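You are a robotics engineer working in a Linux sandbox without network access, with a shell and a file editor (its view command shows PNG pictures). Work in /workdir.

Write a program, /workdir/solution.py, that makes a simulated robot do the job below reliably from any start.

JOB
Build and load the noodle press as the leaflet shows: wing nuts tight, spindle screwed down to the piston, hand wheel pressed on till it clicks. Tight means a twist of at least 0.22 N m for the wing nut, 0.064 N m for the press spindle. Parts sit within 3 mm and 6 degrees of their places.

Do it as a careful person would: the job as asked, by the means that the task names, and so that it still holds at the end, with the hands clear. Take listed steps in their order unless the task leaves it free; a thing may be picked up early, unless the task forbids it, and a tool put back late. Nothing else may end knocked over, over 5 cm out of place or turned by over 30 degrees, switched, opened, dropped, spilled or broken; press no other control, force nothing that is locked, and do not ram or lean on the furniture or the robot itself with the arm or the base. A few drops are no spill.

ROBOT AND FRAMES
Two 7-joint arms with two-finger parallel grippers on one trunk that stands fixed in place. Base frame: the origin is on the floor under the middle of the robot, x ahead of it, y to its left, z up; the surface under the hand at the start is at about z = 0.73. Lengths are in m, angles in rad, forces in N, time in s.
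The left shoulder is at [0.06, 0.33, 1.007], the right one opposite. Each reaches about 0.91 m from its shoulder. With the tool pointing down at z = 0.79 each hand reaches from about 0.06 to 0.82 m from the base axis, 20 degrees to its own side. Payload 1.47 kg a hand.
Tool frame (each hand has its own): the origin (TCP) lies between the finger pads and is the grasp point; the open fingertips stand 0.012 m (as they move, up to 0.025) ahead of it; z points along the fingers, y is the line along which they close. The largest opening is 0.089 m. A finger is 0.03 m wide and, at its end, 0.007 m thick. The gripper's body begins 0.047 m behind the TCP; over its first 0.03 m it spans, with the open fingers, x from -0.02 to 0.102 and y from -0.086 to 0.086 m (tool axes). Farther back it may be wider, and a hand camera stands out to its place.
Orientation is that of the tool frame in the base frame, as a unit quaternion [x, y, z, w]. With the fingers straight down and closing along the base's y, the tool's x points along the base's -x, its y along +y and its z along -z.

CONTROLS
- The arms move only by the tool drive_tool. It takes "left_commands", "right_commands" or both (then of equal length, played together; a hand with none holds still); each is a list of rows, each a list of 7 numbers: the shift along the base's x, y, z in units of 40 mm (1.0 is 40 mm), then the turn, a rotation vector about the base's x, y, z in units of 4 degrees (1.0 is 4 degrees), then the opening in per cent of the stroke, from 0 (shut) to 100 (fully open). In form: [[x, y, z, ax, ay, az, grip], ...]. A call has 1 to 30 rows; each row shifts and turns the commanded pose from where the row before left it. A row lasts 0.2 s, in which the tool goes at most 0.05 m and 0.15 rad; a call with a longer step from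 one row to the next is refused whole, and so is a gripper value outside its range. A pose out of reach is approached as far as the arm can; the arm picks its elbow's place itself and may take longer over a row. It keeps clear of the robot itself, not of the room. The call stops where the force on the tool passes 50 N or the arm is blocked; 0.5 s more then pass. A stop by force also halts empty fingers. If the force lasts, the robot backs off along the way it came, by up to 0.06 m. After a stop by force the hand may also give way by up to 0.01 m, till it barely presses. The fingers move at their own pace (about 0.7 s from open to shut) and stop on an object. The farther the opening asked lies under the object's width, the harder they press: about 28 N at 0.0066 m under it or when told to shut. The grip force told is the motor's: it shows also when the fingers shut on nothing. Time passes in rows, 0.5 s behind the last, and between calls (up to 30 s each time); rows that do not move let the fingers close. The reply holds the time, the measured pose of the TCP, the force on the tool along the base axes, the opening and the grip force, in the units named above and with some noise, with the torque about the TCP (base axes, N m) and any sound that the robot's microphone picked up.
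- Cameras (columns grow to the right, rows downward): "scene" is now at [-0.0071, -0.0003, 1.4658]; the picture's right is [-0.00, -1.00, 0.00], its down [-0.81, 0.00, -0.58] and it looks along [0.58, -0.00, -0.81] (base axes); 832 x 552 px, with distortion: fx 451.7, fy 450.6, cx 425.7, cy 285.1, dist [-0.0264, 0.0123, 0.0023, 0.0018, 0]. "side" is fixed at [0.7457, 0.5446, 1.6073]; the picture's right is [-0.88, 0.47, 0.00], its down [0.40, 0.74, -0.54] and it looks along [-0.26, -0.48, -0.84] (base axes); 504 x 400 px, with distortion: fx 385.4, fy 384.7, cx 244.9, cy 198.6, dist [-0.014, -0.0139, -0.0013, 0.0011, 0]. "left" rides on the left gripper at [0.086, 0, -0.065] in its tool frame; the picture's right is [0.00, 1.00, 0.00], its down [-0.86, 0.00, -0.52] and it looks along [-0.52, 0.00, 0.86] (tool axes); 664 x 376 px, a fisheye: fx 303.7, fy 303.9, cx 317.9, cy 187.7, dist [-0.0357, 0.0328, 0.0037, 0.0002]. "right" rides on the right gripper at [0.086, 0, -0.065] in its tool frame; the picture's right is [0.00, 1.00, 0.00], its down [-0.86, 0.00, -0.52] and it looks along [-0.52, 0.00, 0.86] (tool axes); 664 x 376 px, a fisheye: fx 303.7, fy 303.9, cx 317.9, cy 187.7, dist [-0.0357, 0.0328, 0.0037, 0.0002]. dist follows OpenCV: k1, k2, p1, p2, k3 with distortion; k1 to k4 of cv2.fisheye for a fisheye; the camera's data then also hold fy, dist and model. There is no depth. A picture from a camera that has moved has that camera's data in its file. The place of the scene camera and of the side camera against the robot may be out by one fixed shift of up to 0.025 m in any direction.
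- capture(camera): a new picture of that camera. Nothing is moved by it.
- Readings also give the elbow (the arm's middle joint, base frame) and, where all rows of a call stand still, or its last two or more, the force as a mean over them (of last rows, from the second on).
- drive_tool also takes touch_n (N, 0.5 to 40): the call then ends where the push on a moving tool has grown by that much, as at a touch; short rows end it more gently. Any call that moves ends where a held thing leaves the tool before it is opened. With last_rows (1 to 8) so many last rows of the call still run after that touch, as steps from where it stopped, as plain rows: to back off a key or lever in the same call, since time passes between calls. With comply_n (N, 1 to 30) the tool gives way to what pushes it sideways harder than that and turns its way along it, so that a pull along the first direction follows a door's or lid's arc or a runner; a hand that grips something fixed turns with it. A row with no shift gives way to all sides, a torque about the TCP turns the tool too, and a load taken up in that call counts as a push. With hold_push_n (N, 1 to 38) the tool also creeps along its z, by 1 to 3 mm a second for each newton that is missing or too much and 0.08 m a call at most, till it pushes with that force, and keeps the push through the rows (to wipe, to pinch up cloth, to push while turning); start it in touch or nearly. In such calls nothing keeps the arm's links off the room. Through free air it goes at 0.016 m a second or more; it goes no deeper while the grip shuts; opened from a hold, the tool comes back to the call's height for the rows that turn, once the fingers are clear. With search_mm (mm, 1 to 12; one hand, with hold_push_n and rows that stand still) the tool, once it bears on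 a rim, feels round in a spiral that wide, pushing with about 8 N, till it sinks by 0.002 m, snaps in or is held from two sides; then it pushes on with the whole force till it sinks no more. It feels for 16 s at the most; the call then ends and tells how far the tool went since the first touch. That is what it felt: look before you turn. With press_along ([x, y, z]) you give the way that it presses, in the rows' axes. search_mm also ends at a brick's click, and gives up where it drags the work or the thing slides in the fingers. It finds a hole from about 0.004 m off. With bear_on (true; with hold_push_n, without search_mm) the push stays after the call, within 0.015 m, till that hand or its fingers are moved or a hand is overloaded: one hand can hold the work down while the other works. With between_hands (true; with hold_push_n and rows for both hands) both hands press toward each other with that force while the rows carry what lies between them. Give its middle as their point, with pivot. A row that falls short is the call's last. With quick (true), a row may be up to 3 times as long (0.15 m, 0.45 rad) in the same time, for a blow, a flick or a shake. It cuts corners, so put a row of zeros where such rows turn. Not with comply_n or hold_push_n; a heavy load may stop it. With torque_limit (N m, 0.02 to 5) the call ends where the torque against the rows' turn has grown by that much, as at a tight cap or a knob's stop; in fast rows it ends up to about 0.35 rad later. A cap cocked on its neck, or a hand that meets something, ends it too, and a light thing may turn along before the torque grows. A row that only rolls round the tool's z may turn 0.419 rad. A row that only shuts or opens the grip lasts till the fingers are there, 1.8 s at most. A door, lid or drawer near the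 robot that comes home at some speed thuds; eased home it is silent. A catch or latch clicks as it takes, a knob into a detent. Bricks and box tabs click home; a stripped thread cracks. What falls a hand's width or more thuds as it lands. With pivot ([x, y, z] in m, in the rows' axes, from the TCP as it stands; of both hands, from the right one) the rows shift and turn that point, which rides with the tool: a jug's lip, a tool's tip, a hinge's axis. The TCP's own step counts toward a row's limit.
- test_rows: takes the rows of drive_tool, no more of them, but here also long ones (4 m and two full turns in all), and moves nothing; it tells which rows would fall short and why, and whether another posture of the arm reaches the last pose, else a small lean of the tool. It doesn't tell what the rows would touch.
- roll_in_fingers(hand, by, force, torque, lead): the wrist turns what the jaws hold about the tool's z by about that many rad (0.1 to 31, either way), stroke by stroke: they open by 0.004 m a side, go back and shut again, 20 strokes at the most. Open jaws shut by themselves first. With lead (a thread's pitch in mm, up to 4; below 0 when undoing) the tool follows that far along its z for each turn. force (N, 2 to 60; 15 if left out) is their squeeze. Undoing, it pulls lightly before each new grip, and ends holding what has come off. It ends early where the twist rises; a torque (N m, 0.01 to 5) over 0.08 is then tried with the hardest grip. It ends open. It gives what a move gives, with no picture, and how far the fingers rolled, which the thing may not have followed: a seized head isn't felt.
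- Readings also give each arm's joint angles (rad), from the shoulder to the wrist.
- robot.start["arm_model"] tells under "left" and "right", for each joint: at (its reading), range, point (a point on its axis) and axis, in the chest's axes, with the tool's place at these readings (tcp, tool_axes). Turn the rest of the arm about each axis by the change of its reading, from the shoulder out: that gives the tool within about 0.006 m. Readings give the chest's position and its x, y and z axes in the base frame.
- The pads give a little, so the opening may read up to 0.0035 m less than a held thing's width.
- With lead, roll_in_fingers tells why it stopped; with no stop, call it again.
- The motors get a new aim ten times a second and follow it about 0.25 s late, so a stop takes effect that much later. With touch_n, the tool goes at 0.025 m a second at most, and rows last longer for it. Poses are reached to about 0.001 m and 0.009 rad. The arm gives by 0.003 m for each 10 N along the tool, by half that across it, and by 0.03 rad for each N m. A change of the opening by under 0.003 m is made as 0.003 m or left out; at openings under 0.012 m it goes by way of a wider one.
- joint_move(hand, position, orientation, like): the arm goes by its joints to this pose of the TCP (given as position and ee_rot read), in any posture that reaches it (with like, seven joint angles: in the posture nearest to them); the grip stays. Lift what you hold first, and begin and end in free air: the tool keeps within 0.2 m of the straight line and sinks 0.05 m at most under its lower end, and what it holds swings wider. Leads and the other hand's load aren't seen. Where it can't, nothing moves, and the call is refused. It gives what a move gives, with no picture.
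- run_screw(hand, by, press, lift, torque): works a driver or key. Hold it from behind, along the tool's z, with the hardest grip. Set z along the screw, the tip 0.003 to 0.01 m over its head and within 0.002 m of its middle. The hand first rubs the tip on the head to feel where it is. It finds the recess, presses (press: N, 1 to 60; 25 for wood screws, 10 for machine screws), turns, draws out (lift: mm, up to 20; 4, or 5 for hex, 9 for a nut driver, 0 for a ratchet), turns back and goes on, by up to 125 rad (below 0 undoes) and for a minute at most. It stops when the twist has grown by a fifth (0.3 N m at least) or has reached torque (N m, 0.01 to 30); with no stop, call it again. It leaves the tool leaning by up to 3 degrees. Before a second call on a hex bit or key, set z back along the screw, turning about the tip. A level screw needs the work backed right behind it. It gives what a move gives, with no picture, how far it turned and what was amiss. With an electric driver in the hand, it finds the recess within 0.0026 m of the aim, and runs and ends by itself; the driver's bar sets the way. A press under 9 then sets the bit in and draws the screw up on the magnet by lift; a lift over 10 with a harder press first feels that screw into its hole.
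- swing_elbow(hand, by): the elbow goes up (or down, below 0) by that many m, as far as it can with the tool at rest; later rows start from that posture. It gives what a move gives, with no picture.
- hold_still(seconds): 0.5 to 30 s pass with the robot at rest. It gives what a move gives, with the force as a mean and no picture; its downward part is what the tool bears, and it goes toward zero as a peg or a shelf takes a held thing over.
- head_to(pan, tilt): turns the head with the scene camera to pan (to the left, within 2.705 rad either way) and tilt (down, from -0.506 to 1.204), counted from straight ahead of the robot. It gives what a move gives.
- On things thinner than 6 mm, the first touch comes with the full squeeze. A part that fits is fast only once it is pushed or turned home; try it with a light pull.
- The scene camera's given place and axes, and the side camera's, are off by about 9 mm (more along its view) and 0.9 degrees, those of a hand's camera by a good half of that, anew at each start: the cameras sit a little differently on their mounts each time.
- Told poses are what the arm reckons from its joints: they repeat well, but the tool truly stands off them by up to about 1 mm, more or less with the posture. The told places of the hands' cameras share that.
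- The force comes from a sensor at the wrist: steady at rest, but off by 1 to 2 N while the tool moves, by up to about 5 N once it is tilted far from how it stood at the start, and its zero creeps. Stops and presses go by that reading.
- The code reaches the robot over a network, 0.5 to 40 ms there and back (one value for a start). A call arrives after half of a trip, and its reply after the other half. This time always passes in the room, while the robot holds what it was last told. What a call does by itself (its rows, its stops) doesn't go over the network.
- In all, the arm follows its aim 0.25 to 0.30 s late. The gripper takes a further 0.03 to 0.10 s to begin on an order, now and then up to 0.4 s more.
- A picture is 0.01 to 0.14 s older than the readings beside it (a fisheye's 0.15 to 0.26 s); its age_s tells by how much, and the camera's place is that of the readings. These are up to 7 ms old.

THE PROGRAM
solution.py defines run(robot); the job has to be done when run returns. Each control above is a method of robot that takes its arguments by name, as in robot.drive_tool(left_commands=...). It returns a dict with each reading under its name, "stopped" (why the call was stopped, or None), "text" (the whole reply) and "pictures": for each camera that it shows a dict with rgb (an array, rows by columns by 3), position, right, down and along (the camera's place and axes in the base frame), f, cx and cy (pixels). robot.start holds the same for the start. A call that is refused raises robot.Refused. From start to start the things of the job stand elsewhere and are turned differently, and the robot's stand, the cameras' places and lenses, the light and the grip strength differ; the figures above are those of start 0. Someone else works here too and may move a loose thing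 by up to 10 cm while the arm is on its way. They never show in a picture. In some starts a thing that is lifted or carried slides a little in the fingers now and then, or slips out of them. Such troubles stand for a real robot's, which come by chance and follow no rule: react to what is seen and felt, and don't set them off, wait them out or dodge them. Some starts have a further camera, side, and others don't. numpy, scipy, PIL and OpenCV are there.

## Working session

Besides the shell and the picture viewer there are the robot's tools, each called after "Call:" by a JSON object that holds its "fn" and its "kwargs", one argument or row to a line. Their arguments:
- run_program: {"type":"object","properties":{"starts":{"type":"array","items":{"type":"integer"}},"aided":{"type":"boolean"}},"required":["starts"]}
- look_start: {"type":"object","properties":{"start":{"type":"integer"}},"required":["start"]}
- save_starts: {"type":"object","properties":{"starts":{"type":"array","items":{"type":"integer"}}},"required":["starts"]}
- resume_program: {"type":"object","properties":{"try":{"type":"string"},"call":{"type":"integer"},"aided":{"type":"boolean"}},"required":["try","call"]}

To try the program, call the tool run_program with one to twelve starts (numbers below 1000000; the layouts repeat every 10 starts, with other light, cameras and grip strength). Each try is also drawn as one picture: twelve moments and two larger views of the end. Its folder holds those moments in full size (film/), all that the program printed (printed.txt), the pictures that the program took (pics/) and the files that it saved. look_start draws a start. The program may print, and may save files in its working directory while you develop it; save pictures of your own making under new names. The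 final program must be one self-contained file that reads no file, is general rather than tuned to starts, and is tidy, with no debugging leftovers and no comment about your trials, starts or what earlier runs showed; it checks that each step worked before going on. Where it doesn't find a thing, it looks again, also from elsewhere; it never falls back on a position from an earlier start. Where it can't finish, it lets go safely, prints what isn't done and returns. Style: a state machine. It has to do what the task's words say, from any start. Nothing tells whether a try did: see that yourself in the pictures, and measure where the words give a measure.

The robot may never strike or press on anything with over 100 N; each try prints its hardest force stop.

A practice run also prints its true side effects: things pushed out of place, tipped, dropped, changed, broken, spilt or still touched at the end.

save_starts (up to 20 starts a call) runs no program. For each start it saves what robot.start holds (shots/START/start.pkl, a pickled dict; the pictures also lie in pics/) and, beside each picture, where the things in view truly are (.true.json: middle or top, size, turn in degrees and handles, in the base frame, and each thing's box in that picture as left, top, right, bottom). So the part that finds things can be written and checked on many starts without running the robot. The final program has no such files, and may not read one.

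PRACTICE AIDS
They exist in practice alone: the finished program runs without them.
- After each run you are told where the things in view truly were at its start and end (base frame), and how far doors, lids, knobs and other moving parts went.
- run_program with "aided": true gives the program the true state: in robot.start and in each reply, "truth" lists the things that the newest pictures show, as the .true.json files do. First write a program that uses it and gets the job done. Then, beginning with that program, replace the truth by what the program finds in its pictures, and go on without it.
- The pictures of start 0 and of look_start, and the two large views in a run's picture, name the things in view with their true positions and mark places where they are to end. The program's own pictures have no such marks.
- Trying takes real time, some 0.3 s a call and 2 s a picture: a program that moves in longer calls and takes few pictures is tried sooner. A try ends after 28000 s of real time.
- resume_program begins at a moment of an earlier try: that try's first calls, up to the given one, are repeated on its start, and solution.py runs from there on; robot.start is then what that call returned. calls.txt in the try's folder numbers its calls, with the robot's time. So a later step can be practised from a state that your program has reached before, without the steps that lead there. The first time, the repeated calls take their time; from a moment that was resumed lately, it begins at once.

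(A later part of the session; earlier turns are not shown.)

```bash
cd /workdir && cat src/70_plan.py src/80_steps.py
```

```text
# ---------------------------------------------------------------- grasps

@dataclass(frozen=True)
class Patch:
    """Where the pads may press on a part: a rectangle across the closing line, in the part's frame turned by the yaw.
    The pads must cover the least height of it. A soft part has an opening of its own to shut to."""
    width: float
    zs: tuple
    xs: tuple = (0.0, 0.0)
    y: float = 0.0
    yaw: float = 0.0
    roll: float = 0.0
    cost: float = 0.0
    least: float = 0.0045
    shut: float = 0.0
    rough: bool = False


@dataclass(frozen=True, eq=False)
class Grasp:
    """The tool's pose in the part's frame. A rough grasp will do to move the part, but not to fit it."""
    pose: np.ndarray
    width: float
    cost: float
    shut: float = 0.0
    rough: bool = False
    by_wall: bool = False


def bar_patches(nearest, rolls):
    return [Patch(0.021, (0.001, EYE), (x - 0.014, x + 0.014), roll=roll, cost=5 * abs(x) + abs(roll) / 25, least=0.0045)
            for middle in (nearest, 0.063) for x in (-middle, middle) for roll in rolls]


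REVERSIBLE = ("short pillar", "long pillar", "barrel", "dough", "piston", "seal", "yoke")
FITTED_FROM_ABOVE = ("wing nut", "spindle", "wheel")
DIE_PATCHES = [Patch(0.052, (0.0135, 0.024))]
PATCHES = {
    "bowl": [Patch(0.006, (0.014, 0.029), y=side * 0.0405, roll=-side * 12) for side in SIDES],
    "sieve": [Patch(0.059, (0.005, 0.038))],
    "short pillar": [Patch(0.0246, (0.015, 0.050))],
    "long pillar": [Patch(0.0246, (0.030, 0.070))],
    "yoke": bar_patches(0.047, (0, -15, 15)),
    "bridge": [*bar_patches(0.034, (0, -12, 12)), Patch(0.032, (0.0125, 0.020), yaw=90, least=0.0035, rough=True),
               *[Patch(0.032, (0.002, 0.020), roll=roll, cost=abs(roll) / 25, least=0.008, rough=True) for roll in (-20, 0, 20)]],
    "brass die": DIE_PATCHES,
    "copper die": DIE_PATCHES,
    "black die": DIE_PATCHES,
    "seal": [Patch(0.040, (-0.006, 0.004), yaw=90, least=0.007, shut=0.017, rough=True)],
    "barrel": [Patch(0.040, (0.015, 0.050))],
    "dough": [Patch(0.032, (0.025, 0.046), shut=0.0272)],
    "piston": [Patch(0.033, (0.004, 0.024))],
    "wing nut": [Patch(0.018, (0.0015, 0.010)), *[Patch(0.041, (0.009, 0.021), yaw=yaw, cost=0.5, rough=True) for yaw in (75, 90, 105)]],
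    "spindle": [Patch(0.028, (0.052, 0.064)), Patch(0.012, (0.020, 0.048), cost=1.0, rough=True)],
    "wheel": [Patch(0.058, (0.002, 0.013))],
}

# The seal keeps its shape only when taken by its wall, one finger inside it, whose corners then bear on the ring.
WALL_WIDTH = 0.0112
WALL_GRASP = Grasp(pointing((0, 0.020 - WALL_WIDTH / 2, 0.0015 + fingertip(WALL_WIDTH)), 0), WALL_WIDTH, 1.0, by_wall=True)


def covered_height(patch, tips):
    """How much of the patch the pads cover with the fingertips at this pose: its mean height, on the worse side."""
    xs, zs = spaced(*patch.xs, 0.002), spaced(*patch.zs, 0.0005)
    local = carry(np.linalg.inv(tips), grid(patch.y + patch.width / 2 * np.array(SIDES), xs, zs)[:, [1, 0, 2]])
    covered = (np.abs(local[:, 0]) < 0.0145) & (local[:, 2] < -PAD_SETBACK) & (local[:, 2] > -0.03)
    return np.ptp(patch.zs) * covered.reshape(2, -1).mean(1).min()


@functools.cache
def grasps(kind):
    """All the ways to hold a part, the surest first. The more of a patch the pads cover, the surer the hold."""
    found, itself = [WALL_GRASP] * (kind == "seal"), Obstacles(SHAPES[kind].skin)
    leans = np.arange(-112.5, 113, 7.5) if SHAPES[kind].round else np.arange(-52.5, 53, 7.5)
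    for patch in PATCHES[kind]:
        tall = np.ptp(patch.zs) > 0.025
        for lean, aside, height in itertools.product(leans, [0] if tall else [0, -0.007, 0.007],
                                                     np.arange(*patch.zs, 0.006 if tall else 0.002)):
            deeper = 0.008 * (abs(lean) > 55)
            tips = pointing((np.mean(patch.xs), patch.y, height), 0, lean, patch.roll) @ frame((aside, 0, deeper))
            pose = turn("z", patch.yaw) @ tips @ frame((0, 0, -fingertip(patch.width)))
            covered = covered_height(patch, tips)
            if covered > patch.least and itself.room(pose[None], patch.width + 0.005).min() > 0.0005:
                rough = patch.rough or (kind in FITTED_FROM_ABOVE and (lean, aside) != (0, 0))
                found.append(Grasp(pose, patch.width, patch.cost + 3 * np.exp(-covered / 0.007) + 25 * abs(aside), patch.shut, rough))
    return sorted(found, key=lambda grasp: grasp.cost)


def alike_poses(kind, pose):
    """The poses in which the part looks the same as in this one."""
    shape, poses = SHAPES[kind], [pose]
    if kind in REVERSIBLE and tilt_of(pose) > 45:
        poses.append(pose @ frame(shape.high[2] * UP) @ turn("x", 180))
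    if shape.round and tilt_of(pose) > 5:
        poses = [pose @ turn("z", np.degrees(np.arctan2(pose[2, 1], pose[2, 0]))) for pose in poses]
    return np.array([pose @ turn("z", yaw) for pose in poses for yaw in range(0, 360, 15 if shape.round else 180)])


# ---------------------------------------------------------------- room to move

ROOMY = 0.025
HOVER = 0.07
GROUND = 0.0012
CRUISING_HEIGHT = TABLE + 0.125


class Obstacles:
    """Points on everything that the hand must keep clear of."""

    def __init__(self, points):
        self.points = points

    def around(self, place, radius=0.25):
        return Obstacles(self.points[(np.abs(self.points - place).max(1) < radius) | (self.points[:, 2] > TABLE + 0.15)])

    def sparse(self):
        cells = np.floor(self.points / 0.012).astype(int) @ (1, 1000, 1000000)
        return Obstacles(self.points[np.unique(cells, return_index=True)[1]])

    def distances(self, shape, poses, most=ROOMY):
        """For each pose of the shape and each of its solids: how far it is at least from the nearest point."""
        local = (self.points - poses[:, None, :3, 3]) @ poses[:, :3, :3]
        close = np.ones(local.shape[:2], bool)
        for axis in range(3):
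            close &= (local[..., axis] > shape.low[axis] - most) & (local[..., axis] < shape.high[axis] + most)
        least, local, counts = np.full((len(poses), len(shape.solids)), most), local[close], close.sum(1)
        if len(local):
            distances = np.column_stack([solid.distance(local) for solid in shape.solids])
            least[counts > 0] = np.minimum.reduceat(distances, (np.cumsum(counts) - counts)[counts > 0]).clip(max=most)
        return least

    def room(self, tools, opening, most=ROOMY):
        """For each tool pose: the room around the fingers, and that around the rest of the hand."""
        distances = self.distances(hand_shape(round(1000 * opening)), tools, most)
        return np.column_stack([distances[:, FINGERS].min(1), np.delete(distances, FINGERS, 1).min(1)])

    def passable(self, tools, opening):
        """A quick test that rules out the tool poses in which the hand is plainly in the way."""
        rooms = np.minimum(self.sparse.room(tools, opening, 0.005), ground_room(tools, opening) - (GROUND, 0.004))
        return (rooms > (0, 0.004)).all(1)

    def forearm_room(self, arm, tool):
        wrist, tall = arm.wrist(tool), self.sparse.points[self.sparse.points[:, 2] > TABLE + 0.06]
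        joints = np.array([carry(tool, (0, 0, -0.2)), carry(tool, (0, 0, -0.26)),
                           *(wrist + share * (arm.shoulder - wrist) for share in (0, 0.1, 0.2, 0.3, 0.4))])
        return min(np.sqrt(((tall[:, None] - joints) ** 2).sum(2).min(initial=1)), joints[:, 2].min() - TABLE) - 0.06


def ground_room(tools, opening):
    """For each tool pose: how high the fingers and the rest of the hand stand over the table."""
    vertices = [solid.vertices for solid in hand_shape(round(1000 * opening)).solids]
    lowest = np.column_stack([(tools[:, 2, :3] @ corners.T).min(1) for corners in vertices]) + tools[:, 2, 3:] - TABLE
    return np.column_stack([lowest[:, FINGERS].min(1), np.delete(lowest, FINGERS, 1).min(1)])


def tightness(fingers, body):
    """The cost of so little room around the hand."""
    if fingers < 0.001 or body < 0.004:
        return np.inf
    return 0.6 * max(1 - fingers / 0.005, 0) ** 2 + 2.5 * max(1 - body / 0.02, 0) ** 2


def strain(arm, tools):
    """The cost of these tool poses for the arm."""
    postures, stretch = arm.posture(tools), arm.stretch(tools)
    swing, roll = np.degrees(np.linalg.norm(postures[:, 3:6], axis=1)), np.abs(postures[:, 6])
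    outward = ((tools[:, :3, 3] - arm.shoulder) * tools[:, :3, 2])[:, :2].sum(1)
    across = np.maximum(-arm.side * tools[:, 1, 3], 0)
    cost = (across + 0.4 * (swing / 45) ** 2 + 1.5 * np.maximum(1 - (ARM_SPAN - stretch) / 0.03, 0) ** 2
            + 0.2 * (roll / WRIST_RANGE) ** 4 + 2 * np.maximum(-outward, 0) + 2 * np.maximum(0.35 - stretch, 0))
    return np.where((stretch < ARM_SPAN) & (stretch > 0.22) & (roll < WRIST_RANGE) & (swing < 80), cost, np.inf)


@dataclass
class Stance:
    """How the hand takes or leaves a part: the part's pose, how wide the fingers stand and how far the part is let fall."""
    cost: float
    part: np.ndarray = None
    opening: float = 0.0
    drop: float = 0.0


@dataclass
class Plan:
    arm: Arm
    thing: Thing
    grasp: Grasp
    take: Stance
    leave: Stance
    seat: "Seat"

    @property
    def cost(self):
        return self.grasp.cost + self.take.cost + self.leave.cost


@dataclass
class Seat:
    """Where a part is to go: the poses it may have there, the height at which it first meets what receives it,
    and how far it may be let slide down the rest of the way. From a seat that is not final it is taken again."""
    poses: np.ndarray
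    mouth: float
    slide: float = 0.0
    final: bool = True
    on_press: bool = True


def backed_off(tool, distance):
    return tool @ frame((0, 0, -distance))


class Planner:
    """Chooses the arm and the grasp with which one thing is taken from where it is and left at a seat."""

    def __init__(self, thing, others, clutter):
        self.thing = thing
        self.others = Obstacles(np.vstack([other.skin for other in others]))
        self.near = self.others.around(thing.middle)
        self.itself = Obstacles(thing.skin)
        self.clutter = Obstacles(clutter).around(thing.middle)
        self.poses = alike_poses(thing.kind, thing.pose)
        for stand in others:
            if (thing.kind, stand.kind) == ("seal", "stand") and tilt_of(thing.pose) < 5 and thing.middle[2] > TABLE + RIB:
                # Shut across its rib, the fingers would pull the seal off balance.
                self.poses = np.array([standing(*thing.pose[:3, 3], yaw_of(stand.pose) + yaw) for yaw in (0, 180)])
        self.taking = functools.cache(self.taking)

    def cost_to_take(self, arm, tool, width, opening):
        way = np.array([backed_off(tool, distance) for distance in (0, 0.02, 0.045, HOVER)])
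        fingers, body = np.vstack([self.near.room(way, opening), self.near.room(way[:1], width),
                                   self.itself.room(way, opening) + (0.001, 0.008)]).min(0)
        unknown = self.clutter.room(way[:1], opening).min()
        return tightness(fingers, min(body, self.near.forearm_room(arm, tool))) + 2 * np.clip(1 - unknown / 0.008, 0, 1)

    def taking(self, arm, grasp):
        tools = self.poses @ grasp.pose
        costs, best = strain(arm, tools), Stance(np.inf)
        order = np.argsort(costs)[:np.isfinite(costs).sum()]
        for k in order[self.near.passable(tools[order], grasp.width)]:
            for spare in (0.022, 0.012):
                cost, opening = costs[k] + 30 * (0.022 - spare), min(grasp.width + spare, FULL_OPENING)
                if cost < best.cost - 0.05:
                    cost += self.cost_to_take(arm, tools[k], grasp.width, opening)
                    best = min(best, Stance(cost, self.poses[k], opening), key=lambda stance: stance.cost)
        return best

    @staticmethod
    def cost_to_leave(near, arm, tool, width, opening, rise):
        down = np.array([shifted(tool, height * UP) for height in spaced(0, rise, 0.025)])
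        away = np.array([backed_off(tool, distance) for distance in (0, 0.02, 0.05)])
        fingers, body = np.vstack([near.room(down, width), near.room(away, opening)]).min(0)
        return tightness(fingers, min(body, near.forearm_room(arm, tool)))

    def leaving(self, arm, grasp, seat, near, budget):
        tools, best = seat.poses @ grasp.pose, Stance(budget)
        rise = seat.mouth - seat.poses[0, 2, 3] + 0.03
        costs = np.maximum(strain(arm, tools), strain(arm, frame(rise * UP) @ tools))
        opening = min(grasp.width + 0.009, FULL_OPENING)
        drops = np.array([drop for drop in DROPS if drop <= seat.slide])
        order = np.argsort(costs)[:(costs < budget).sum()]
        for k in order[near.passable(frame(drops[-1] * UP) @ tools[order], grasp.width)][:8]:
            raised = np.array([shifted(tools[k], drop * UP) for drop in drops])
            clear = near.passable(raised, grasp.width) if costs[k] < best.cost - 0.05 else []
            for drop, tool in list(zip(drops[clear], raised[clear]))[:3]:
                cost = costs[k] + 30 * drop
                if cost < best.cost - 0.05:
                    cost += self.cost_to_leave(near, arm, tool, grasp.width, opening, rise - drop)
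                    best = min(best, Stance(cost, seat.poses[k], opening, drop), key=lambda stance: stance.cost)
        return best

    def plan(self, arms, seat, shunned=(), limit=7.0):
        """The cheapest plan under the limit, or None. Shunned are the pairs of an arm and a grasp that have failed."""
        near, best = self.others.around(seat.poses[0, :3, 3] + 0.05 * UP), None
        usable = [grasp for grasp in grasps(self.thing.kind) if not (grasp.rough and seat.final)]
        held = np.array([grasp.pose for grasp in usable])
        options = []
        for arm in arms:
            taking, leaving = (strain(arm, (poses @ held[:, None]).reshape(-1, 4, 4)).reshape(len(held), -1).min(1)
                               for poses in (self.poses, seat.poses))
            options += [(grasp.cost + a + b, b, arm, grasp) for grasp, a, b in zip(usable, taking, leaving)]
        for least, leaving, arm, grasp in sorted(options, key=lambda option: option[0]):
            if least >= limit:
                break
            take = self.taking(arm, grasp)
            if grasp.cost + take.cost + leaving >= limit or (arm, grasp) in shunned:
                continue
            leave = self.leaving(arm, grasp, seat, near, limit - grasp.cost - take.cost)
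            if leave.part is not None:
                best = Plan(arm, self.thing, grasp, take, leave, seat)
                limit = 0.9 * best.cost - 0.1
        return best


DROPS = (0.0, 0.003, 0.006, 0.010, 0.014, 0.018, 0.022, 0.026, 0.030, 0.035, 0.040, 0.050, 0.060)


def route(arm, start, goal, obstacles, opening, load=None):
    """The lowest way from one tool pose to another that leaves room around the hand and its load (shape, pose in hand)."""
    def room(tools):
        tools = np.array(tools)
        carried = obstacles.sparse.distances(load[0], tools @ load[1]).min() if load else ROOMY
        return min(obstacles.sparse.room(tools, opening).min(), ground_room(tools, opening).min(), carried,
                   *(obstacles.forearm_room(arm, tool) for tool in tools))

    wanted, best = min(0.022, room([start, goal]) - 0.002), (-np.inf, None)
    lowest = 0.0 if gap(start, goal) < 0.05 else CRUISING_HEIGHT
    for height in [lowest, *np.arange(CRUISING_HEIGHT + 0.035, 1.1, 0.035)]:
        ends = [arm.drawn_in(shifted(pose, (height - pose[2, 3]) * UP)) if height > pose[2, 3] else pose for pose in (start, goal)]
        poses = line(start, ends[0], 0.03) + ends[:1] + arm.sweep(*ends) + ends[1:] + line(ends[1], goal, 0.03)
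        least = room([pose for a, b in zip([start, *poses], poses) for pose in line(a, b, 0.02, 0.1)])
        if least >= wanted:
            return poses
        best = max(best, (least, poses), key=lambda option: option[0])
    if best[0] < min(wanted, 0.006):
        raise Trouble("there is no free way for the hand")
    return best[1]


# ---------------------------------------------------------------- the leaflet's steps

@dataclass(eq=False)
class Step:
    """One part to put in place. The place and the heights are in the base's frame."""
    kind: str
    x: float
    y: float
    z: float
    mouth: float
    slide: float = 0.0
    receiver: str = "base"
    thing: Thing = None


ROD_TIP = ROD_TOP + 0.003
YOKE_Z = PLATE + 0.050
DIE_TOP = YOKE_Z + 0.024
BARREL_Z = YOKE_Z + 0.016
BARREL_TOP = BARREL_Z + 0.050
PISTON_Z = YOKE_Z + 0.052
BRIDGE_Z = YOKE_Z + EYE + 0.070
SPINDLE_Z = PISTON_Z + 0.024


def leaflet_steps():
    def in_middle(kind, z, mouth, slide=0.0, receiver="base"):
        return [Step(kind, 0, ROD_Y, z, mouth, slide, receiver)]

    def on_rods(kind, z, slide=0.0):
        return [Step(kind, side * ROD_X, ROD_Y, z, ROD_TIP, slide) for side in SIDES]

    return [*in_middle("bowl", PLATE, RING_TOP),
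            Step("copper die", -DIE_X, DIE_Y, PLATE, RING_TOP),
            Step("black die", DIE_X, DIE_Y, PLATE, RING_TOP),
            *in_middle("sieve", PLATE + 0.004, PLATE + 0.012, 0.0, "bowl"),
            *on_rods("short pillar", PLATE, 0.06),
            *in_middle("yoke", YOKE_Z, ROD_TIP, 0.01),
            *in_middle("brass die", YOKE_Z, YOKE_Z + EYE, 0.003, "yoke"),
            *in_middle("seal", BARREL_Z - 0.004, DIE_TOP, 0.014, "brass die"),
            *in_middle("barrel", BARREL_Z, DIE_TOP, 0.0, "brass die"),
            *in_middle("dough", YOKE_Z + 0.004, BARREL_TOP, 0.04, "barrel"),
            *in_middle("piston", PISTON_Z, BARREL_TOP, 0.01, "barrel"),
            *on_rods("long pillar", YOKE_Z + EYE, 0.02),
            *in_middle("bridge", BRIDGE_Z, ROD_TIP),
            *on_rods("wing nut", BRIDGE_Z + EYE),
            *in_middle("spindle", SPINDLE_Z, BRIDGE_Z + 0.020, 0.0, "bridge"),
            *in_middle("wheel", SPINDLE_Z + 0.064, SPINDLE_Z + 0.075, 0.0, "spindle")]


@dataclass(frozen=True)
class Thread:
    """How a part is screwed home: its height over the seat when the thread catches, the turn of one stroke in degrees,
    the opening that clears the part, the twist that the job asks for and the twist to aim at."""
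    catch: float
    stroke: float
    clear: float
    tight: float
    aim: float


THREADS = {"wing nut": Thread(0.010, 180, 0.056, 0.22, 0.32), "spindle": Thread(0.011, 270, 0.044, 0.064, 0.12)}
```

```bash
cd /workdir && cat src/90_job.py
```

```text
# ---------------------------------------------------------------- the job

STOCK = {"base": 1, "stand": 1, "yoke": 1, "bridge": 1, "bowl": 1, "sieve": 1, "brass die": 1, "copper die": 1,
         "black die": 1, "wheel": 1, "seal": 1, "barrel": 1, "long pillar": 2, "short pillar": 2, "piston": 1,
         "dough": 1, "wing nut": 2, "spindle": 1}

# For the left hand, mirrored for the right one: x, y, heading and lean.
LOOKOUTS = [(0.40, 0.22, -160, -10), (0.45, 0.0, -160, -10), (0.62, 0.02, -170, 0), (0.66, 0.28, -150, 0),
            (0.60, 0.15, -90, 0), (0.68, 0.02, -20, -30), (0.72, 0.28, 0, -30), (0.42, 0.22, 0, -25),
            (0.55, 0.32, 80, 0), (0.60, 0.50, 80, 0)]
LOOKOUT_HEIGHT = 0.98
PARKING = (0.30, 0.50, 1.10)
OFFSETS = grid(spaced(-0.004, 0.004, 0.0004), spaced(-0.004, 0.004, 0.0004), [0.0])
PROBES = 14
WOUND_UP = 135
SQUEEZE = {"seal": 0.003, "dough": 0.002}
PATIENCE = 6


class Job:
    """A state machine: each state is a method that returns the next one."""

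    def __init__(self, robot):
        self.robot = robot
        self.arms = [Arm(robot, "left", 1), Arm(robot, "right", -1)]
        self.steps = leaflet_steps()
        self.things, self.clutter = [], np.zeros((0, 3))
        self.done = 0
        self.failures, self.shunned = 0, []
        self.plan, self.direct, self.held, self.views = None, False, None, []

    def run(self, state=None):
        state = state or self.survey
        while state:
            try:
                state = state()
            except (Trouble, self.robot.Refused) as trouble:
                print(f"{self.step.kind}: {trouble}")
                self.failures += 1
                state = self.recover if self.failures < PATIENCE else self.give_up

    # What is known

    @property
    def step(self):
        return self.steps[min(self.done, len(self.steps) - 1)]

    @property
    def placed(self):
        return [step.thing for step in self.steps[:self.done]]

    @property
    def candidates(self):
        """The loose things that would do for this step."""
        return [thing for thing in self.things if thing.kind == self.step.kind and thing not in self.placed and not thing.missing]

    def named(self, kind):
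        return next(thing for thing in self.things if thing.kind == kind)

    def besides(self, thing):
        return [other for other in self.things if other is not thing]

    def obstacles(self, thing=None):
        return Obstacles(np.vstack([np.zeros((1, 3)), *(other.skin for other in self.besides(thing))]))

    def seat_of(self, step):
        base = self.named("base").pose
        place = base @ frame((step.x, step.y, step.z))
        if step.receiver not in ("base", "rods"):
            place[:2, 3] = self.named(step.receiver).pose[:2, 3]
        if step.kind in THREADS:
            place[2, 3] += THREADS[step.kind].catch
        poses = alike_poses("piston" if step.kind in THREADS else step.kind, place)
        return Seat(poses, base[2, 3] + step.mouth, step.slide, upright_hand=step.kind in (*THREADS, "wheel"))

    def take_stock(self, views, area):
        """Checks the loose things in the area against the views, and looks there for those that are missing."""
        for thing in self.things:
            inside = all(low < at < high for at, (low, high) in zip(thing.middle, area))
            if inside and thing.kind not in ("leaflet", "base") and thing not in self.placed and not thing.missing:
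                seen = fitted(thing, views, self.things, 0.003)
                thing.missing = seen.score < sure(thing.kind)
                thing.pose = thing.pose if thing.missing else seen.pose
        chart = Chart(views, area)
        for kind, count in STOCK.items():
            known = [thing for thing in self.things if not thing.missing]
            for new in find(kind, count - sum(thing.kind == kind for thing in known), chart, known):
                lost = [thing for thing in self.things if thing.kind == kind and thing.missing]
                if lost:
                    self.things.remove(min(lost, key=lambda thing: gap(thing.pose, new.pose)))
                self.things.append(new)

    # Moving about

    def travel(self, arm, goal):
        load = (self.plan.thing.shape, self.held) if self.held is not None and arm is self.plan.arm else None
        opening = arm.width if load else max(arm.width, arm.opening)
        arm.follow(route(arm, arm.aim, goal, self.obstacles(self.plan.thing if load else None), opening, load))

    def park(self, arm):
        parking = pointing(np.multiply(PARKING, (1, arm.side, 1)), 30 * arm.side)
        if gap(arm.aim, parking) > 0.02:
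            self.travel(arm, parking)

    def make_room_for(self, arm):
        self.park(self.arms[arm is self.arms[0]])

    def looks_from(self, arm, tools):
        self.make_room_for(arm)
        arm.opening, views = FULL_OPENING, []
        for tool in tools:
            self.travel(arm, tool)
            views.append(arm.look())
        return views

    # States

    def survey(self):
        """Looks the table over with both hands, learns how their cameras sit and finds every part."""
        views = []
        for arm in self.arms:
            own = self.looks_from(arm, [pointing((x, y * arm.side, LOOKOUT_HEIGHT), heading * arm.side, lean)
                                        for x, y, heading, lean in LOOKOUTS])
            arm.mount = mount_from(own)
            for view in own:
                view.pose = view.told @ arm.mount
            views += own
        self.things = self.things or [find_leaflet(views)]
        self.take_stock(views, WORK_AREA)
        self.clutter = find_clutter(views, self.things)
        return self.choose

    def search(self):
        """Looks from all sides at the place where the part was last."""
        place = self.plan.thing.middle
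        arm = min(self.arms, key=lambda arm: np.linalg.norm(arm.shoulder - place))
        over = pointing((min(place[0], 0.74), place[1], LOOKOUT_HEIGHT), 0)
        tools = [arm.drawn_in(arm.with_roll(over, roll) @ frame((0.05, 0, 0))) for roll in range(-125, 126, 50)]
        self.take_stock(self.looks_from(arm, tools), [(at - 0.16, at + 0.16) for at in place[:2]])
        return self.choose if self.candidates else self.survey

    def choose(self):
        """Plans the next move: a part to its seat, or first to a spot where it can be taken better."""
        if self.done == len(self.steps):
            return self.finish
        self.plan = None
        if not self.candidates or not any(thing.kind == "base" for thing in self.things):
            raise Trouble("the part is not to be seen")
        seat = self.seat_of(self.step)
        thing = min(self.candidates, key=lambda thing: gap(thing.pose, seat.poses[0]))
        lifted = thing.skin + 0.012 * UP
        burdens = [other for other in self.besides(thing) if other.kind in PATCHES and other not in self.placed
                   and not other.missing and other.holds(lifted, 0.001).any()]
        planner = Planner(burdens[0] if burdens else thing, self.besides(burdens[0] if burdens else thing), self.clutter)
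        self.plan = None if burdens else planner.plan(self.arms, seat, self.shunned, 6.0)
        self.direct = bool(self.plan)
        if thing.kind == "spindle" and not self.plan:
            self.plan = planner.plan(self.arms, replace(seat, upright_hand=False), self.shunned, 6.0)
        self.plan = self.plan or self.staging(planner)
        if not self.plan:
            raise Trouble("no grasp reaches the part")
        return self.approach

    def staging(self, planner):
        """A plan that sets the thing down on a free spot well within the reach of both hands."""
        thing = planner.thing
        spots = grid(spaced(0.33, 0.62, 0.02), spaced(-0.34, 0.34, 0.02), [TABLE])
        free = cKDTree(np.vstack([planner.others.sparse.points, self.clutter])[:, :2]).query(spots[:, :2])[0]
        far = np.max([np.linalg.norm(spots - arm.shoulder, axis=1) for arm in self.arms], 0)
        costs = np.maximum(far - 0.66, 0) + 0.1 * np.linalg.norm(spots - thing.middle, axis=1) - 2 * np.minimum(free, 0.11)
        resting = frame((0, 0, 0.005)) @ turn("y", 80) if thing.kind == "spindle" else np.eye(4)
        resting[:2, 3] -= carry(resting, thing.shape.middle)[:2]
        for _ in range(6):
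            spot = spots[costs.argmin()]
            costs[np.linalg.norm(spots - spot, axis=1) < 0.07] = np.inf
            poses = np.array([standing(*spot, yaw) @ resting for yaw in range(0, 360, 15)])
            poses = poses[planner.others.sparse.distances(thing.shape, poses).min(1) > 0.02]
            plan = len(poses) and planner.plan(self.arms, Seat(poses, poses[0, 2, 3] + 0.002, on_press=False), self.shunned)
            if plan:
                return plan
        return None

    def approach(self):
        """Brings the open hand near the part and looks whether it still stands there."""
        plan, arm = self.plan, self.plan.arm
        self.make_room_for(arm)
        arm.opening = plan.take.opening
        self.travel(arm, backed_off(plan.take.part @ plan.grasp.pose, HOVER))
        self.views = [arm.look()]
        self.sight_part(0.005)
        return self.take

    def sight_part(self, reach):
        """Finds the part in the newest views and carries the planned grasp over to it."""
        thing, take = self.plan.thing, self.plan.take
        seen = fitted(thing, self.views[-1:] if tilt_of(thing.pose) < 1 else self.views, self.things, reach)
        if seen.score < 0.8 * sure(thing.kind):
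            thing.missing = True
            raise Trouble("the part is no longer where it was")
        take.part = seen.pose @ np.linalg.inv(thing.pose) @ take.part
        thing.pose = seen.pose
        return take.part @ self.plan.grasp.pose

    def take(self):
        """Puts the fingers around the part, measures it between them and shuts them."""
        plan, arm = self.plan, self.plan.arm
        tool = plan.take.part @ plan.grasp.pose
        arm.move(backed_off(tool, 0.045))
        if arm.feel(tool, 0.005):
            self.shunned.append((arm, plan.grasp))
            raise Trouble("the hand met something on its way to the part")
        arm.follow([tool])
        self.views.append(arm.look())
        tool = self.sight_part(0.003)
        if gap(tool, arm.pose) > 0.001:
            arm.move(tool)
        arm.set_opening(plan.grasp.width - SQUEEZE.get(plan.thing.kind, 1.0))
        if abs(arm.width - plan.grasp.width) > 0.005:
            raise Trouble("the fingers did not shut on the part")
        self.held = np.linalg.inv(arm.pose) @ plan.take.part
        self.held[1, 3] = np.linalg.inv(plan.grasp.pose)[1, 3]
        return self.carry

    def carry(self):
        """Lifts the part and brings it over its seat, looking first from the side and then from straight above."""
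        plan, arm = self.plan, self.plan.arm
        lifts = np.array([shifted(arm.aim, height * UP) for height in np.arange(0.035, 0.19, 0.01)])
        room = self.obstacles(plan.thing).around(arm.aim[:3, 3]).distances(plan.thing.shape, lifts @ self.held).min(1)
        arm.move(arm.drawn_in(lifts[np.argmax(room > 0.008)]), 0.008)
        over = shifted(plan.leave.part, (plan.seat.mouth + 0.03 - plan.leave.part[2, 3]) * UP) @ np.linalg.inv(self.held)
        if plan.seat.upright_hand and plan.thing.kind in THREADS:
            over = arm.with_roll(over, WOUND_UP)
            plan.leave.part[:3, :3] = (over @ self.held)[:3, :3]
        aside = -0.03 * over[:3, 0] * (1, 1, 0) / np.linalg.norm(over[:2, 0])
        self.views = []
        for tool in [arm.drawn_in(shifted(over, aside + 0.015 * UP)), over] if plan.seat.on_press else [over]:
            self.travel(arm, tool)
            self.views.append(arm.look())
        return self.align

    def align(self):
        """Measures how the part sits in the fingers and where its seat is, with the same camera."""
        plan = self.plan
        self.measure_hold()
        if plan.seat.on_press:
            for view in self.views:
                view.hide(Thing(plan.thing.kind, view.tool @ self.held))
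            self.measure_press()
            seat = self.seat_of(self.step)
            likeness = np.einsum("nij,ij->n", seat.poses[:, :3, :3], plan.leave.part[:3, :3])
            plan.leave.part = seat.poses[likeness.argmax()]
        return self.insert

    def measure_hold(self):
        """Finds how far the part has slid down between the pads, or swung about their middle."""
        view, plan = self.views[-1], self.plan
        pose, across = view.tool @ self.held, view.tool[:3, 1]
        pads = carry(view.tool, (0, 0, fingertip(plan.grasp.width) - 0.006))
        freedoms = np.array([[*across, 0, 0, 0], [*UP, 0, 0, 0], [*np.cross(across, pose[:3, 3] - pads), *across]])
        seen, score = fit(plan.thing.shape, pose, [view], freedoms, 0.006, held=True)
        self.measured = np.linalg.inv(view.tool) @ seen, score, self.held.copy()
        self.held[1, 3] = self.measured[0][1, 3]
        if gap(seen, pose) > 0.002:
            self.held = self.measured[0]

    def measure_press(self):
        """Finds the base anew, with all that stands on it, and then the part that receives the next one."""
        base, known = self.named("base"), self.besides(self.plan.thing)
        seen = fitted(base, self.views, known, 0.004)
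        if seen.score > 0.6 * sure("base"):
            change = seen.pose @ np.linalg.inv(base.pose)
            for thing in (base, *self.placed):
                thing.pose = change @ thing.pose
        if self.step.receiver == "rods":
            for side in SIDES:
                if self.step.x * side >= 0:
                    fitted(Thing("rod", base.pose @ frame((side * ROD_X, ROD_Y, 0))), self.views, self.placed, 0.002)
        elif self.step.receiver != "base":
            receiver = self.named(self.step.receiver)
            seen = fitted(receiver, self.views, known, 0.002, SLIDING)
            if seen.score > 0.6 * sure(receiver.kind):
                receiver.pose = seen.pose

    def insert(self):
        """Lowers the part by feel; where it stands on the rim of its seat, it is tried a little to the side."""
        plan, arm = self.plan, self.plan.arm
        seated = plan.leave.part @ np.linalg.inv(self.held)
        mouth = plan.seat.mouth - plan.leave.part[2, 3]
        last = plan.leave.drop or -0.003
        belief = 1 / (1 + (OFFSETS ** 2).sum(1) / 0.001 ** 2) ** 2
        for _ in range(PROBES):
            def at(height):
                return shifted(seated, OFFSETS[belief.argmax()] + height * UP)
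            arm.move(at(max(mouth, last) + 0.004))
            unloaded = arm.force
            touched = arm.feel(at(max(mouth - 0.008, last)), 0.001)
            if not touched and mouth - 0.008 > last + 0.01:
                touched = arm.feel(at(last + 0.007), 0.004, 6.0)
            if not touched and mouth - 0.008 > last:
                touched = arm.feel(at(last), 0.001, 5.0)
            reached = (arm.pose - seated)[:3, 3]
            self.height = reached[2]
            if not touched or reached[2] < max(plan.leave.drop + 0.0025, mouth - 0.007) or not plan.seat.on_press:
                if self.direct and plan.thing.kind in THREADS:
                    return self.screw
                return self.press if self.direct and plan.thing.kind == "wheel" else self.release
            if self.direct and plan.thing.kind == "wheel" and reached[2] < mouth - 0.002:
                return self.press
            away = (OFFSETS - reached)[:, :2]
            distance = np.linalg.norm(away, axis=1) + 1e-9
            belief *= 1 - 0.95 * np.exp(-0.5 * (distance / 0.0007) ** 2)
            belief *= np.exp(np.clip(away @ (arm.force - unloaded)[:2] / distance, -1.5, 1.5))
        raise Trouble("the part does not go into its seat")

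    def screw(self):
        """Turns the part home stroke by stroke, with a light push, and then twists it tight."""
        plan, arm, thread = self.plan, self.plan.arm, THREADS[self.plan.thing.kind]
        plan.leave.part = shifted(plan.leave.part, -thread.catch * UP)
        plan.leave.opening = thread.clear
        unloaded, stroke = np.zeros(3), 2 * WOUND_UP
        for k in range(40):
            height = (arm.pose @ self.held - plan.leave.part)[2, 3]
            stopped = arm.roll(stroke, 22 if height > 0.003 else 5, hold_push_n=3, torque_limit=0.6 * thread.aim)
            if stopped:
                break
            lateral = (arm.force - unloaded) * (1, 1, 0) * (k > 0)
            arm.set_opening(thread.clear)
            arm.aim, target = arm.aim, shifted(arm.aim, np.clip(lateral / 8000, -0.0007, 0.0007))
            arm.drive([target])
            stroke = thread.stroke
            arm.roll(-stroke, 22)
            unloaded = arm.force
            if k % 4 == 0:
                fitted(Thing(plan.thing.kind, arm.pose @ self.held), [arm.look()], self.besides(plan.thing), 0.003, UPRIGHT)
            arm.set_opening(0)
        for _ in range(12):
            arm.follow([arm.aim])
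            if -arm.torque[2] * -1 > thread.aim:
                break
            arm.roll(3, 1.5)
        return self.release

    def press(self):
        """Presses the wheel onto the spindle's pin till it clicks."""
        plan, arm = self.plan, self.plan.arm
        for push in (10, 20, 30):
            arm.feel(shifted(arm.aim, -0.012 * UP), 0.001, push)
            if arm.heard("click"):
                break
        return self.release

    def release(self):
        """Lets go, draws the hand back and looks whether the part sits where it should."""
        plan, arm, thing = self.plan, self.plan.arm, self.plan.thing
        thing.pose = arm.pose @ self.held
        if tilt_of(plan.leave.part) < 1:
            thing.pose = standing(*thing.pose[:2, 3], plan.leave.part[2, 3], yaw_of(thing.pose))
        arm.set_opening(plan.leave.opening)
        self.held = None
        arm.move(backed_off(arm.aim, 0.05), 0.008)
        self.views = [arm.look()]
        return self.check

    def check(self):
        thing = self.plan.thing
        seen = fitted(thing, self.views, self.things, 0.003)
        if seen.score > 0.6 * sure(thing.kind):
            thing.pose = seen.pose
        if self.direct:
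            self.step.thing = thing
            self.done += 1
            self.failures, self.shunned = 0, []
        return self.choose

    def recover(self):
        """Puts back what the hand still holds, or draws the empty hand back to look for the part."""
        if not self.plan:
            return self.survey
        plan, arm = self.plan, self.plan.arm
        if self.held is not None and arm.width > plan.grasp.width - 0.005 and arm.squeeze > 1:
            plan.leave, self.direct = replace(plan.take, drop=0.0), False
            plan.seat = Seat(plan.take.part[None], plan.take.part[2, 3] + 0.002, on_press=False)
            return self.carry
        if self.held is not None:
            plan.thing.pose = frame((*(arm.pose @ self.held)[:2, 3], TABLE))
            plan.thing.missing, self.held = True, None
        arm.set_opening(plan.take.opening)
        arm.move(arm.drawn_in(backed_off(arm.aim, 0.05)), 0.008)
        return self.search

    def give_up(self):
        print("Not done:", ", ".join(step.kind for step in self.steps[self.done:]))

    def finish(self):
        for arm in self.arms:
            self.park(arm)


def run(robot):
    Job(robot).run()
```

```bash
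cd /workdir && cat vis.py t9.py ov.py lg.py st.py; ls tmp | head -50; ls runs | tr '\n' ' '
```

```text
import glob,pickle,json,time,sys
from PIL import Image
exec(''.join(open(f).read() for f in sorted(glob.glob('/workdir/src/*.py'))))
def mkview(c,mount=np.eye(4)):
    h=c['cam']; r=c['read']
    return View(c,frame(r[h+'_position'],Rotation.from_quat(r[h+'_ee_rot']).as_matrix()),r[h+'_width'],mount)
def crop(view,shape,pose,size=330,others=(),held=False,minhalf=0,more=()):
    px=view.project(carry(pose,shape.skin)); c=(px.min(0)+px.max(0))/2; half=max(minhalf,(px.max(0)-px.min(0)).max()/2*1.2+4)
    s=size/2/half; M=np.array([[-s,0,size/2+s*c[0]],[0,-s,size/2+s*c[1]]])
    im=cv2.warpAffine((255*(view.rgb/255)**0.75).astype(np.uint8),M,(size,size),flags=cv2.INTER_CUBIC)
    for (sh,po,he),col in zip([(shape,pose,held)]+list(more),[(0,255,255),(255,0,255),(0,255,0)]*9):
        e=Edges(view,sh,po,others,0,he)
        for p in e.pixels@M[:,:2].T+M[:,2]: cv2.circle(im,(int(p[0]*16),int(p[1]*16)),14,col,-1,cv2.LINE_AA,4)
    return im
def sheet(ims,n,f='/workdir/tmp/a.png'):
    ims=list(ims)
    while len(ims)%n: ims.append(ims[0]*0)
    Image.fromarray(np.vstack([np.hstack(ims[k:k+n]) for k in range(0,len(ims),n)])).save(f)
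def label(im,t):
    cv2.putText(im,t,(3,14),cv2.FONT_HERSHEY_SIMPLEX,0.45,(255,255,255),3); cv2.putText(im,t,(3,14),cv2.FONT_HERSHEY_SIMPLEX,0.45,(200,0,0),1); return im
TN={'noodle press base':'base','noodle bowl':'bowl','bamboo sieve':'sieve','ring yoke':'yoke','press bridge':'bridge','red seal':'seal','brass barrel':'barrel','rice dough':'dough','wooden piston':'piston'}
def truth(i):
    T={}
    for f in glob.glob(f'/workdir/shots/{i}/pics/*.true.json'):
        for t in json.load(open(f))['things']: T[(t['name'],tuple(t['centre']))]=t
    return [(TN.get(t['name'],t['name']),standing(*t['centre'][:2],t['foot_top_z'][0],t['yaw'])) for t in T.values()]
def survey(i):
    M=pickle.load(open('/workdir/tmp/mounts.pkl','rb'))
    return [mkview(c,M[i,c['cam']]) for c in pickle.load(open(f'/workdir/runs/005_start{i}/pics.pkl','rb'))[1:]]
def looks(run):
    d=pickle.load(open(f'/workdir/runs/{run}/dev.pkl','rb')); out={}
    fs=[f for f in sorted(glob.glob(f'/workdir/runs/{run}/pics/*.json'),key=lambda f:int(f.split('/')[-1].split('_')[0])) if 'true' not in f and f.endswith(('left.json','right.json'))]
    fs=[f for f in fs if not f.split('/')[-1].startswith('000_')][-len(d['looks']):]
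    for L,f in zip(d['looks'],fs): L['file']=f; L['pic']=json.load(open(f)); out[L['n']]=L
    return out
def lview(L):
    p=dict(L['pic']); p['rgb']=np.array(Image.open(L['file'][:-4]+'png').convert('RGB'))
    return View(p,L['tool'],L['opening'],L['mount'])
def lthings(L): return [Thing(k,p) for k,p in L['things']]
def overlay(L,kinds=None,scale=1):
    v=lview(L); im=cv2.resize((255*(v.rgb/255)**0.8).astype(np.uint8),None,fx=scale,fy=scale,interpolation=cv2.INTER_CUBIC); T=lthings(L)
    items=[(t.shape,t.pose,False) for t in T if (kinds is None or t.kind in kinds) and t.kind!='leaflet']
    if L['held'] is not None: items.append((SHAPES[L['kind']],L['tool']@L['held'],True))
    for sh,po,he in items:
        e=Edges(v,sh,po,[(s,p) for s,p,_ in items if p is not po],0,he)
        for p in (e.pixels+0.5)*scale-0.5: cv2.circle(im,(int(p[0]*16),int(p[1]*16)),10,(255,0,255) if he else (0,255,255),-1,cv2.LINE_AA,4)
    return label(np.ascontiguousarray(im[::-1,::-1]),f"#{L['n']} {L['state']} {L['kind']}")
from vis import *
W=pickle.load(open('tmp/worlds.pkl','rb'))
class R: start=pickle.load(open('shots/0/start.pkl','rb'))
arms=[Arm(R,'left',1),Arm(R,'right',-1)]
def desc(arm,t):
    p=arm.posture(t); return f"sw{np.degrees(np.linalg.norm(p[3:6])):.0f} r{np.degrees(p[6]):.0f} s{arm.stretch(t):.3f}"
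for i in map(int,sys.argv[1:]):
    K=[Thing(k,p) for k,p in W[i][0]]; cl=W[i][1]; base=[t for t in K if t.kind=='base'][0]; done=[]; print('layout',i)
    for st in leaflet_steps():
        t0=time.time(); th=[t for t in K if t.kind==st.kind and t not in done][0]
        goal=base.pose@frame((st.x,st.y,st.z))
        poses=alike_poses(st.kind,goal) if st.kind!='wing nut' else alike_poses('piston',goal)
        seat=Seat(poses,TABLE+st.mouth,st.slide,st.kind=='wing nut')
        p=Planner(th,[t for t in K if t is not th],cl).plan(arms,seat)
        if p:
            g=p.grasp.pose; tip=carry(g,(0,0,fingertip(p.grasp.width)))
            print(f" {st.kind:13s}{p.arm.name[0]} cost {p.cost:.1f} ({p.grasp.cost:.1f} {p.take.cost:.1f} {p.leave.cost:.1f}) lean {np.degrees(np.arctan2(-g[0,2],-g[2,2])):.0f} tip {(tip*1e3).round()} drop {p.leave.drop} | {desc(p.arm,p.take.part@g)} | {desc(p.arm,p.leave.part@g)} {time.time()-t0:.1f}s")
        else: print(' ',st.kind,'NONE',th.middle.round(3),f'{time.time()-t0:.1f}s')
        th.pose=goal; done.append(th)
# ov.py run n1 n2 ... : overlays ; no n -> list
exec(open('/workdir/vis.py').read())
run=sys.argv[1]; Ls=looks(run)
if len(sys.argv)==2: print([(n,L['state'],L['kind']) for n,L in Ls.items() if L['state']!='survey'])
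else:
    ns=[int(a) for a in sys.argv[2:] if a.isdigit()]; raw='raw' in sys.argv
    sheet([overlay(Ls[n],[] if raw else None,2 if len(ns)==1 else 1) for n in ns],2 if len(ns)>1 else 1)
# lg.py RUN STEP [from] [count]: compact log of one step
import sys,re
L=open(f'runs/{sys.argv[1]}/log.txt').read().split('\n'); on=False; out=[]
for l in L:
    m=re.match(r'\w+ \[(\d+)\]',l)
    if m: on=m[1]==sys.argv[2]
    if on and 'capture' not in l:
        l=re.sub(r'stopped in row (\d+) \(\w+ hand\): the force on the tool.*',r'TOUCH\1',l); l=re.sub(r'\w+ hand out of reach, approached as far as the arm can: row \d+','SHORT',l)
        l=l.replace("{'touch_n': ",'{').replace(', ',' ').replace('0.','.').replace('  ',' ')
        out.append(l[:230])
a=sys.argv[3] if len(sys.argv)>3 else ''
k=next((i for i,l in enumerate(out) if l.startswith(a)),0) if not a.isdigit() else int(a)
print('\n'.join(out[k:k+int(sys.argv[4]) if len(sys.argv)>4 else None]))
# st.py RUN : per-kind table of insert results
import sys,glob,re,collections
R=collections.defaultdict(list)
for f in sorted(glob.glob(f'runs/{sys.argv[1]}_start*/log.txt'),key=lambda f:int(re.search(r'start(\d+)',f)[1])):
    s=re.search(r'start(\d+)',f)[1]; L=open(f).read().split('\n'); 
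    for k,l in enumerate(L):
        m=re.match(r'    height (.*?) (-?[\d.]+) drop ([\d.]+) off \[(.*)\] calls (\d+)',l)
        if m:
            chk=next((re.search(r' (\d\.\d\d) d',b)[1] for a,b in zip(L[k:k+400],L[k+1:]) if a.startswith('check') and ' d [' in b),'-')
            R[m[1]].append(f"{s}:{float(m[2]):.0f}/{float(m[3]):.0f} c{m[5]} {chk[1:]}")
for k,v in R.items(): print(k,'|',' | '.join(v))
A.txt
a.png
a.txt
b.png
b.txt
cal_start0.pkl
m0.png
m1.png
m2.png
mounts.pkl
p0.txt
src_v011
top.txt
worlds.pkl
worldsA.pkl
worldsB.pkl
worldsa.pkl
worldsb.pkl
002_start0 003_start0 005_start0 005_start1 005_start2 005_start3 005_start4 005_start5 005_start6 005_start7 005_start8 005_start9 006_start0 007_start0 008_start0 008_start5 009_start0 010_start0 010_start1 010_start11 010_start15 010_start2 010_start3 010_start4 010_start5 010_start6 010_start7 010_start8 010_start9 011_start0 011_start1 011_start2 011_start3 011_start4 011_start5 011_start6 011_start7 011_start8 011_start9 012_start0 012_start1 012_start2 012_start3 012_start4 012_start6 013_start0 013_start1 013_start2 013_start3 013_start4 013_start5 013_start6 013_start7 013_start8 013_start9 
```

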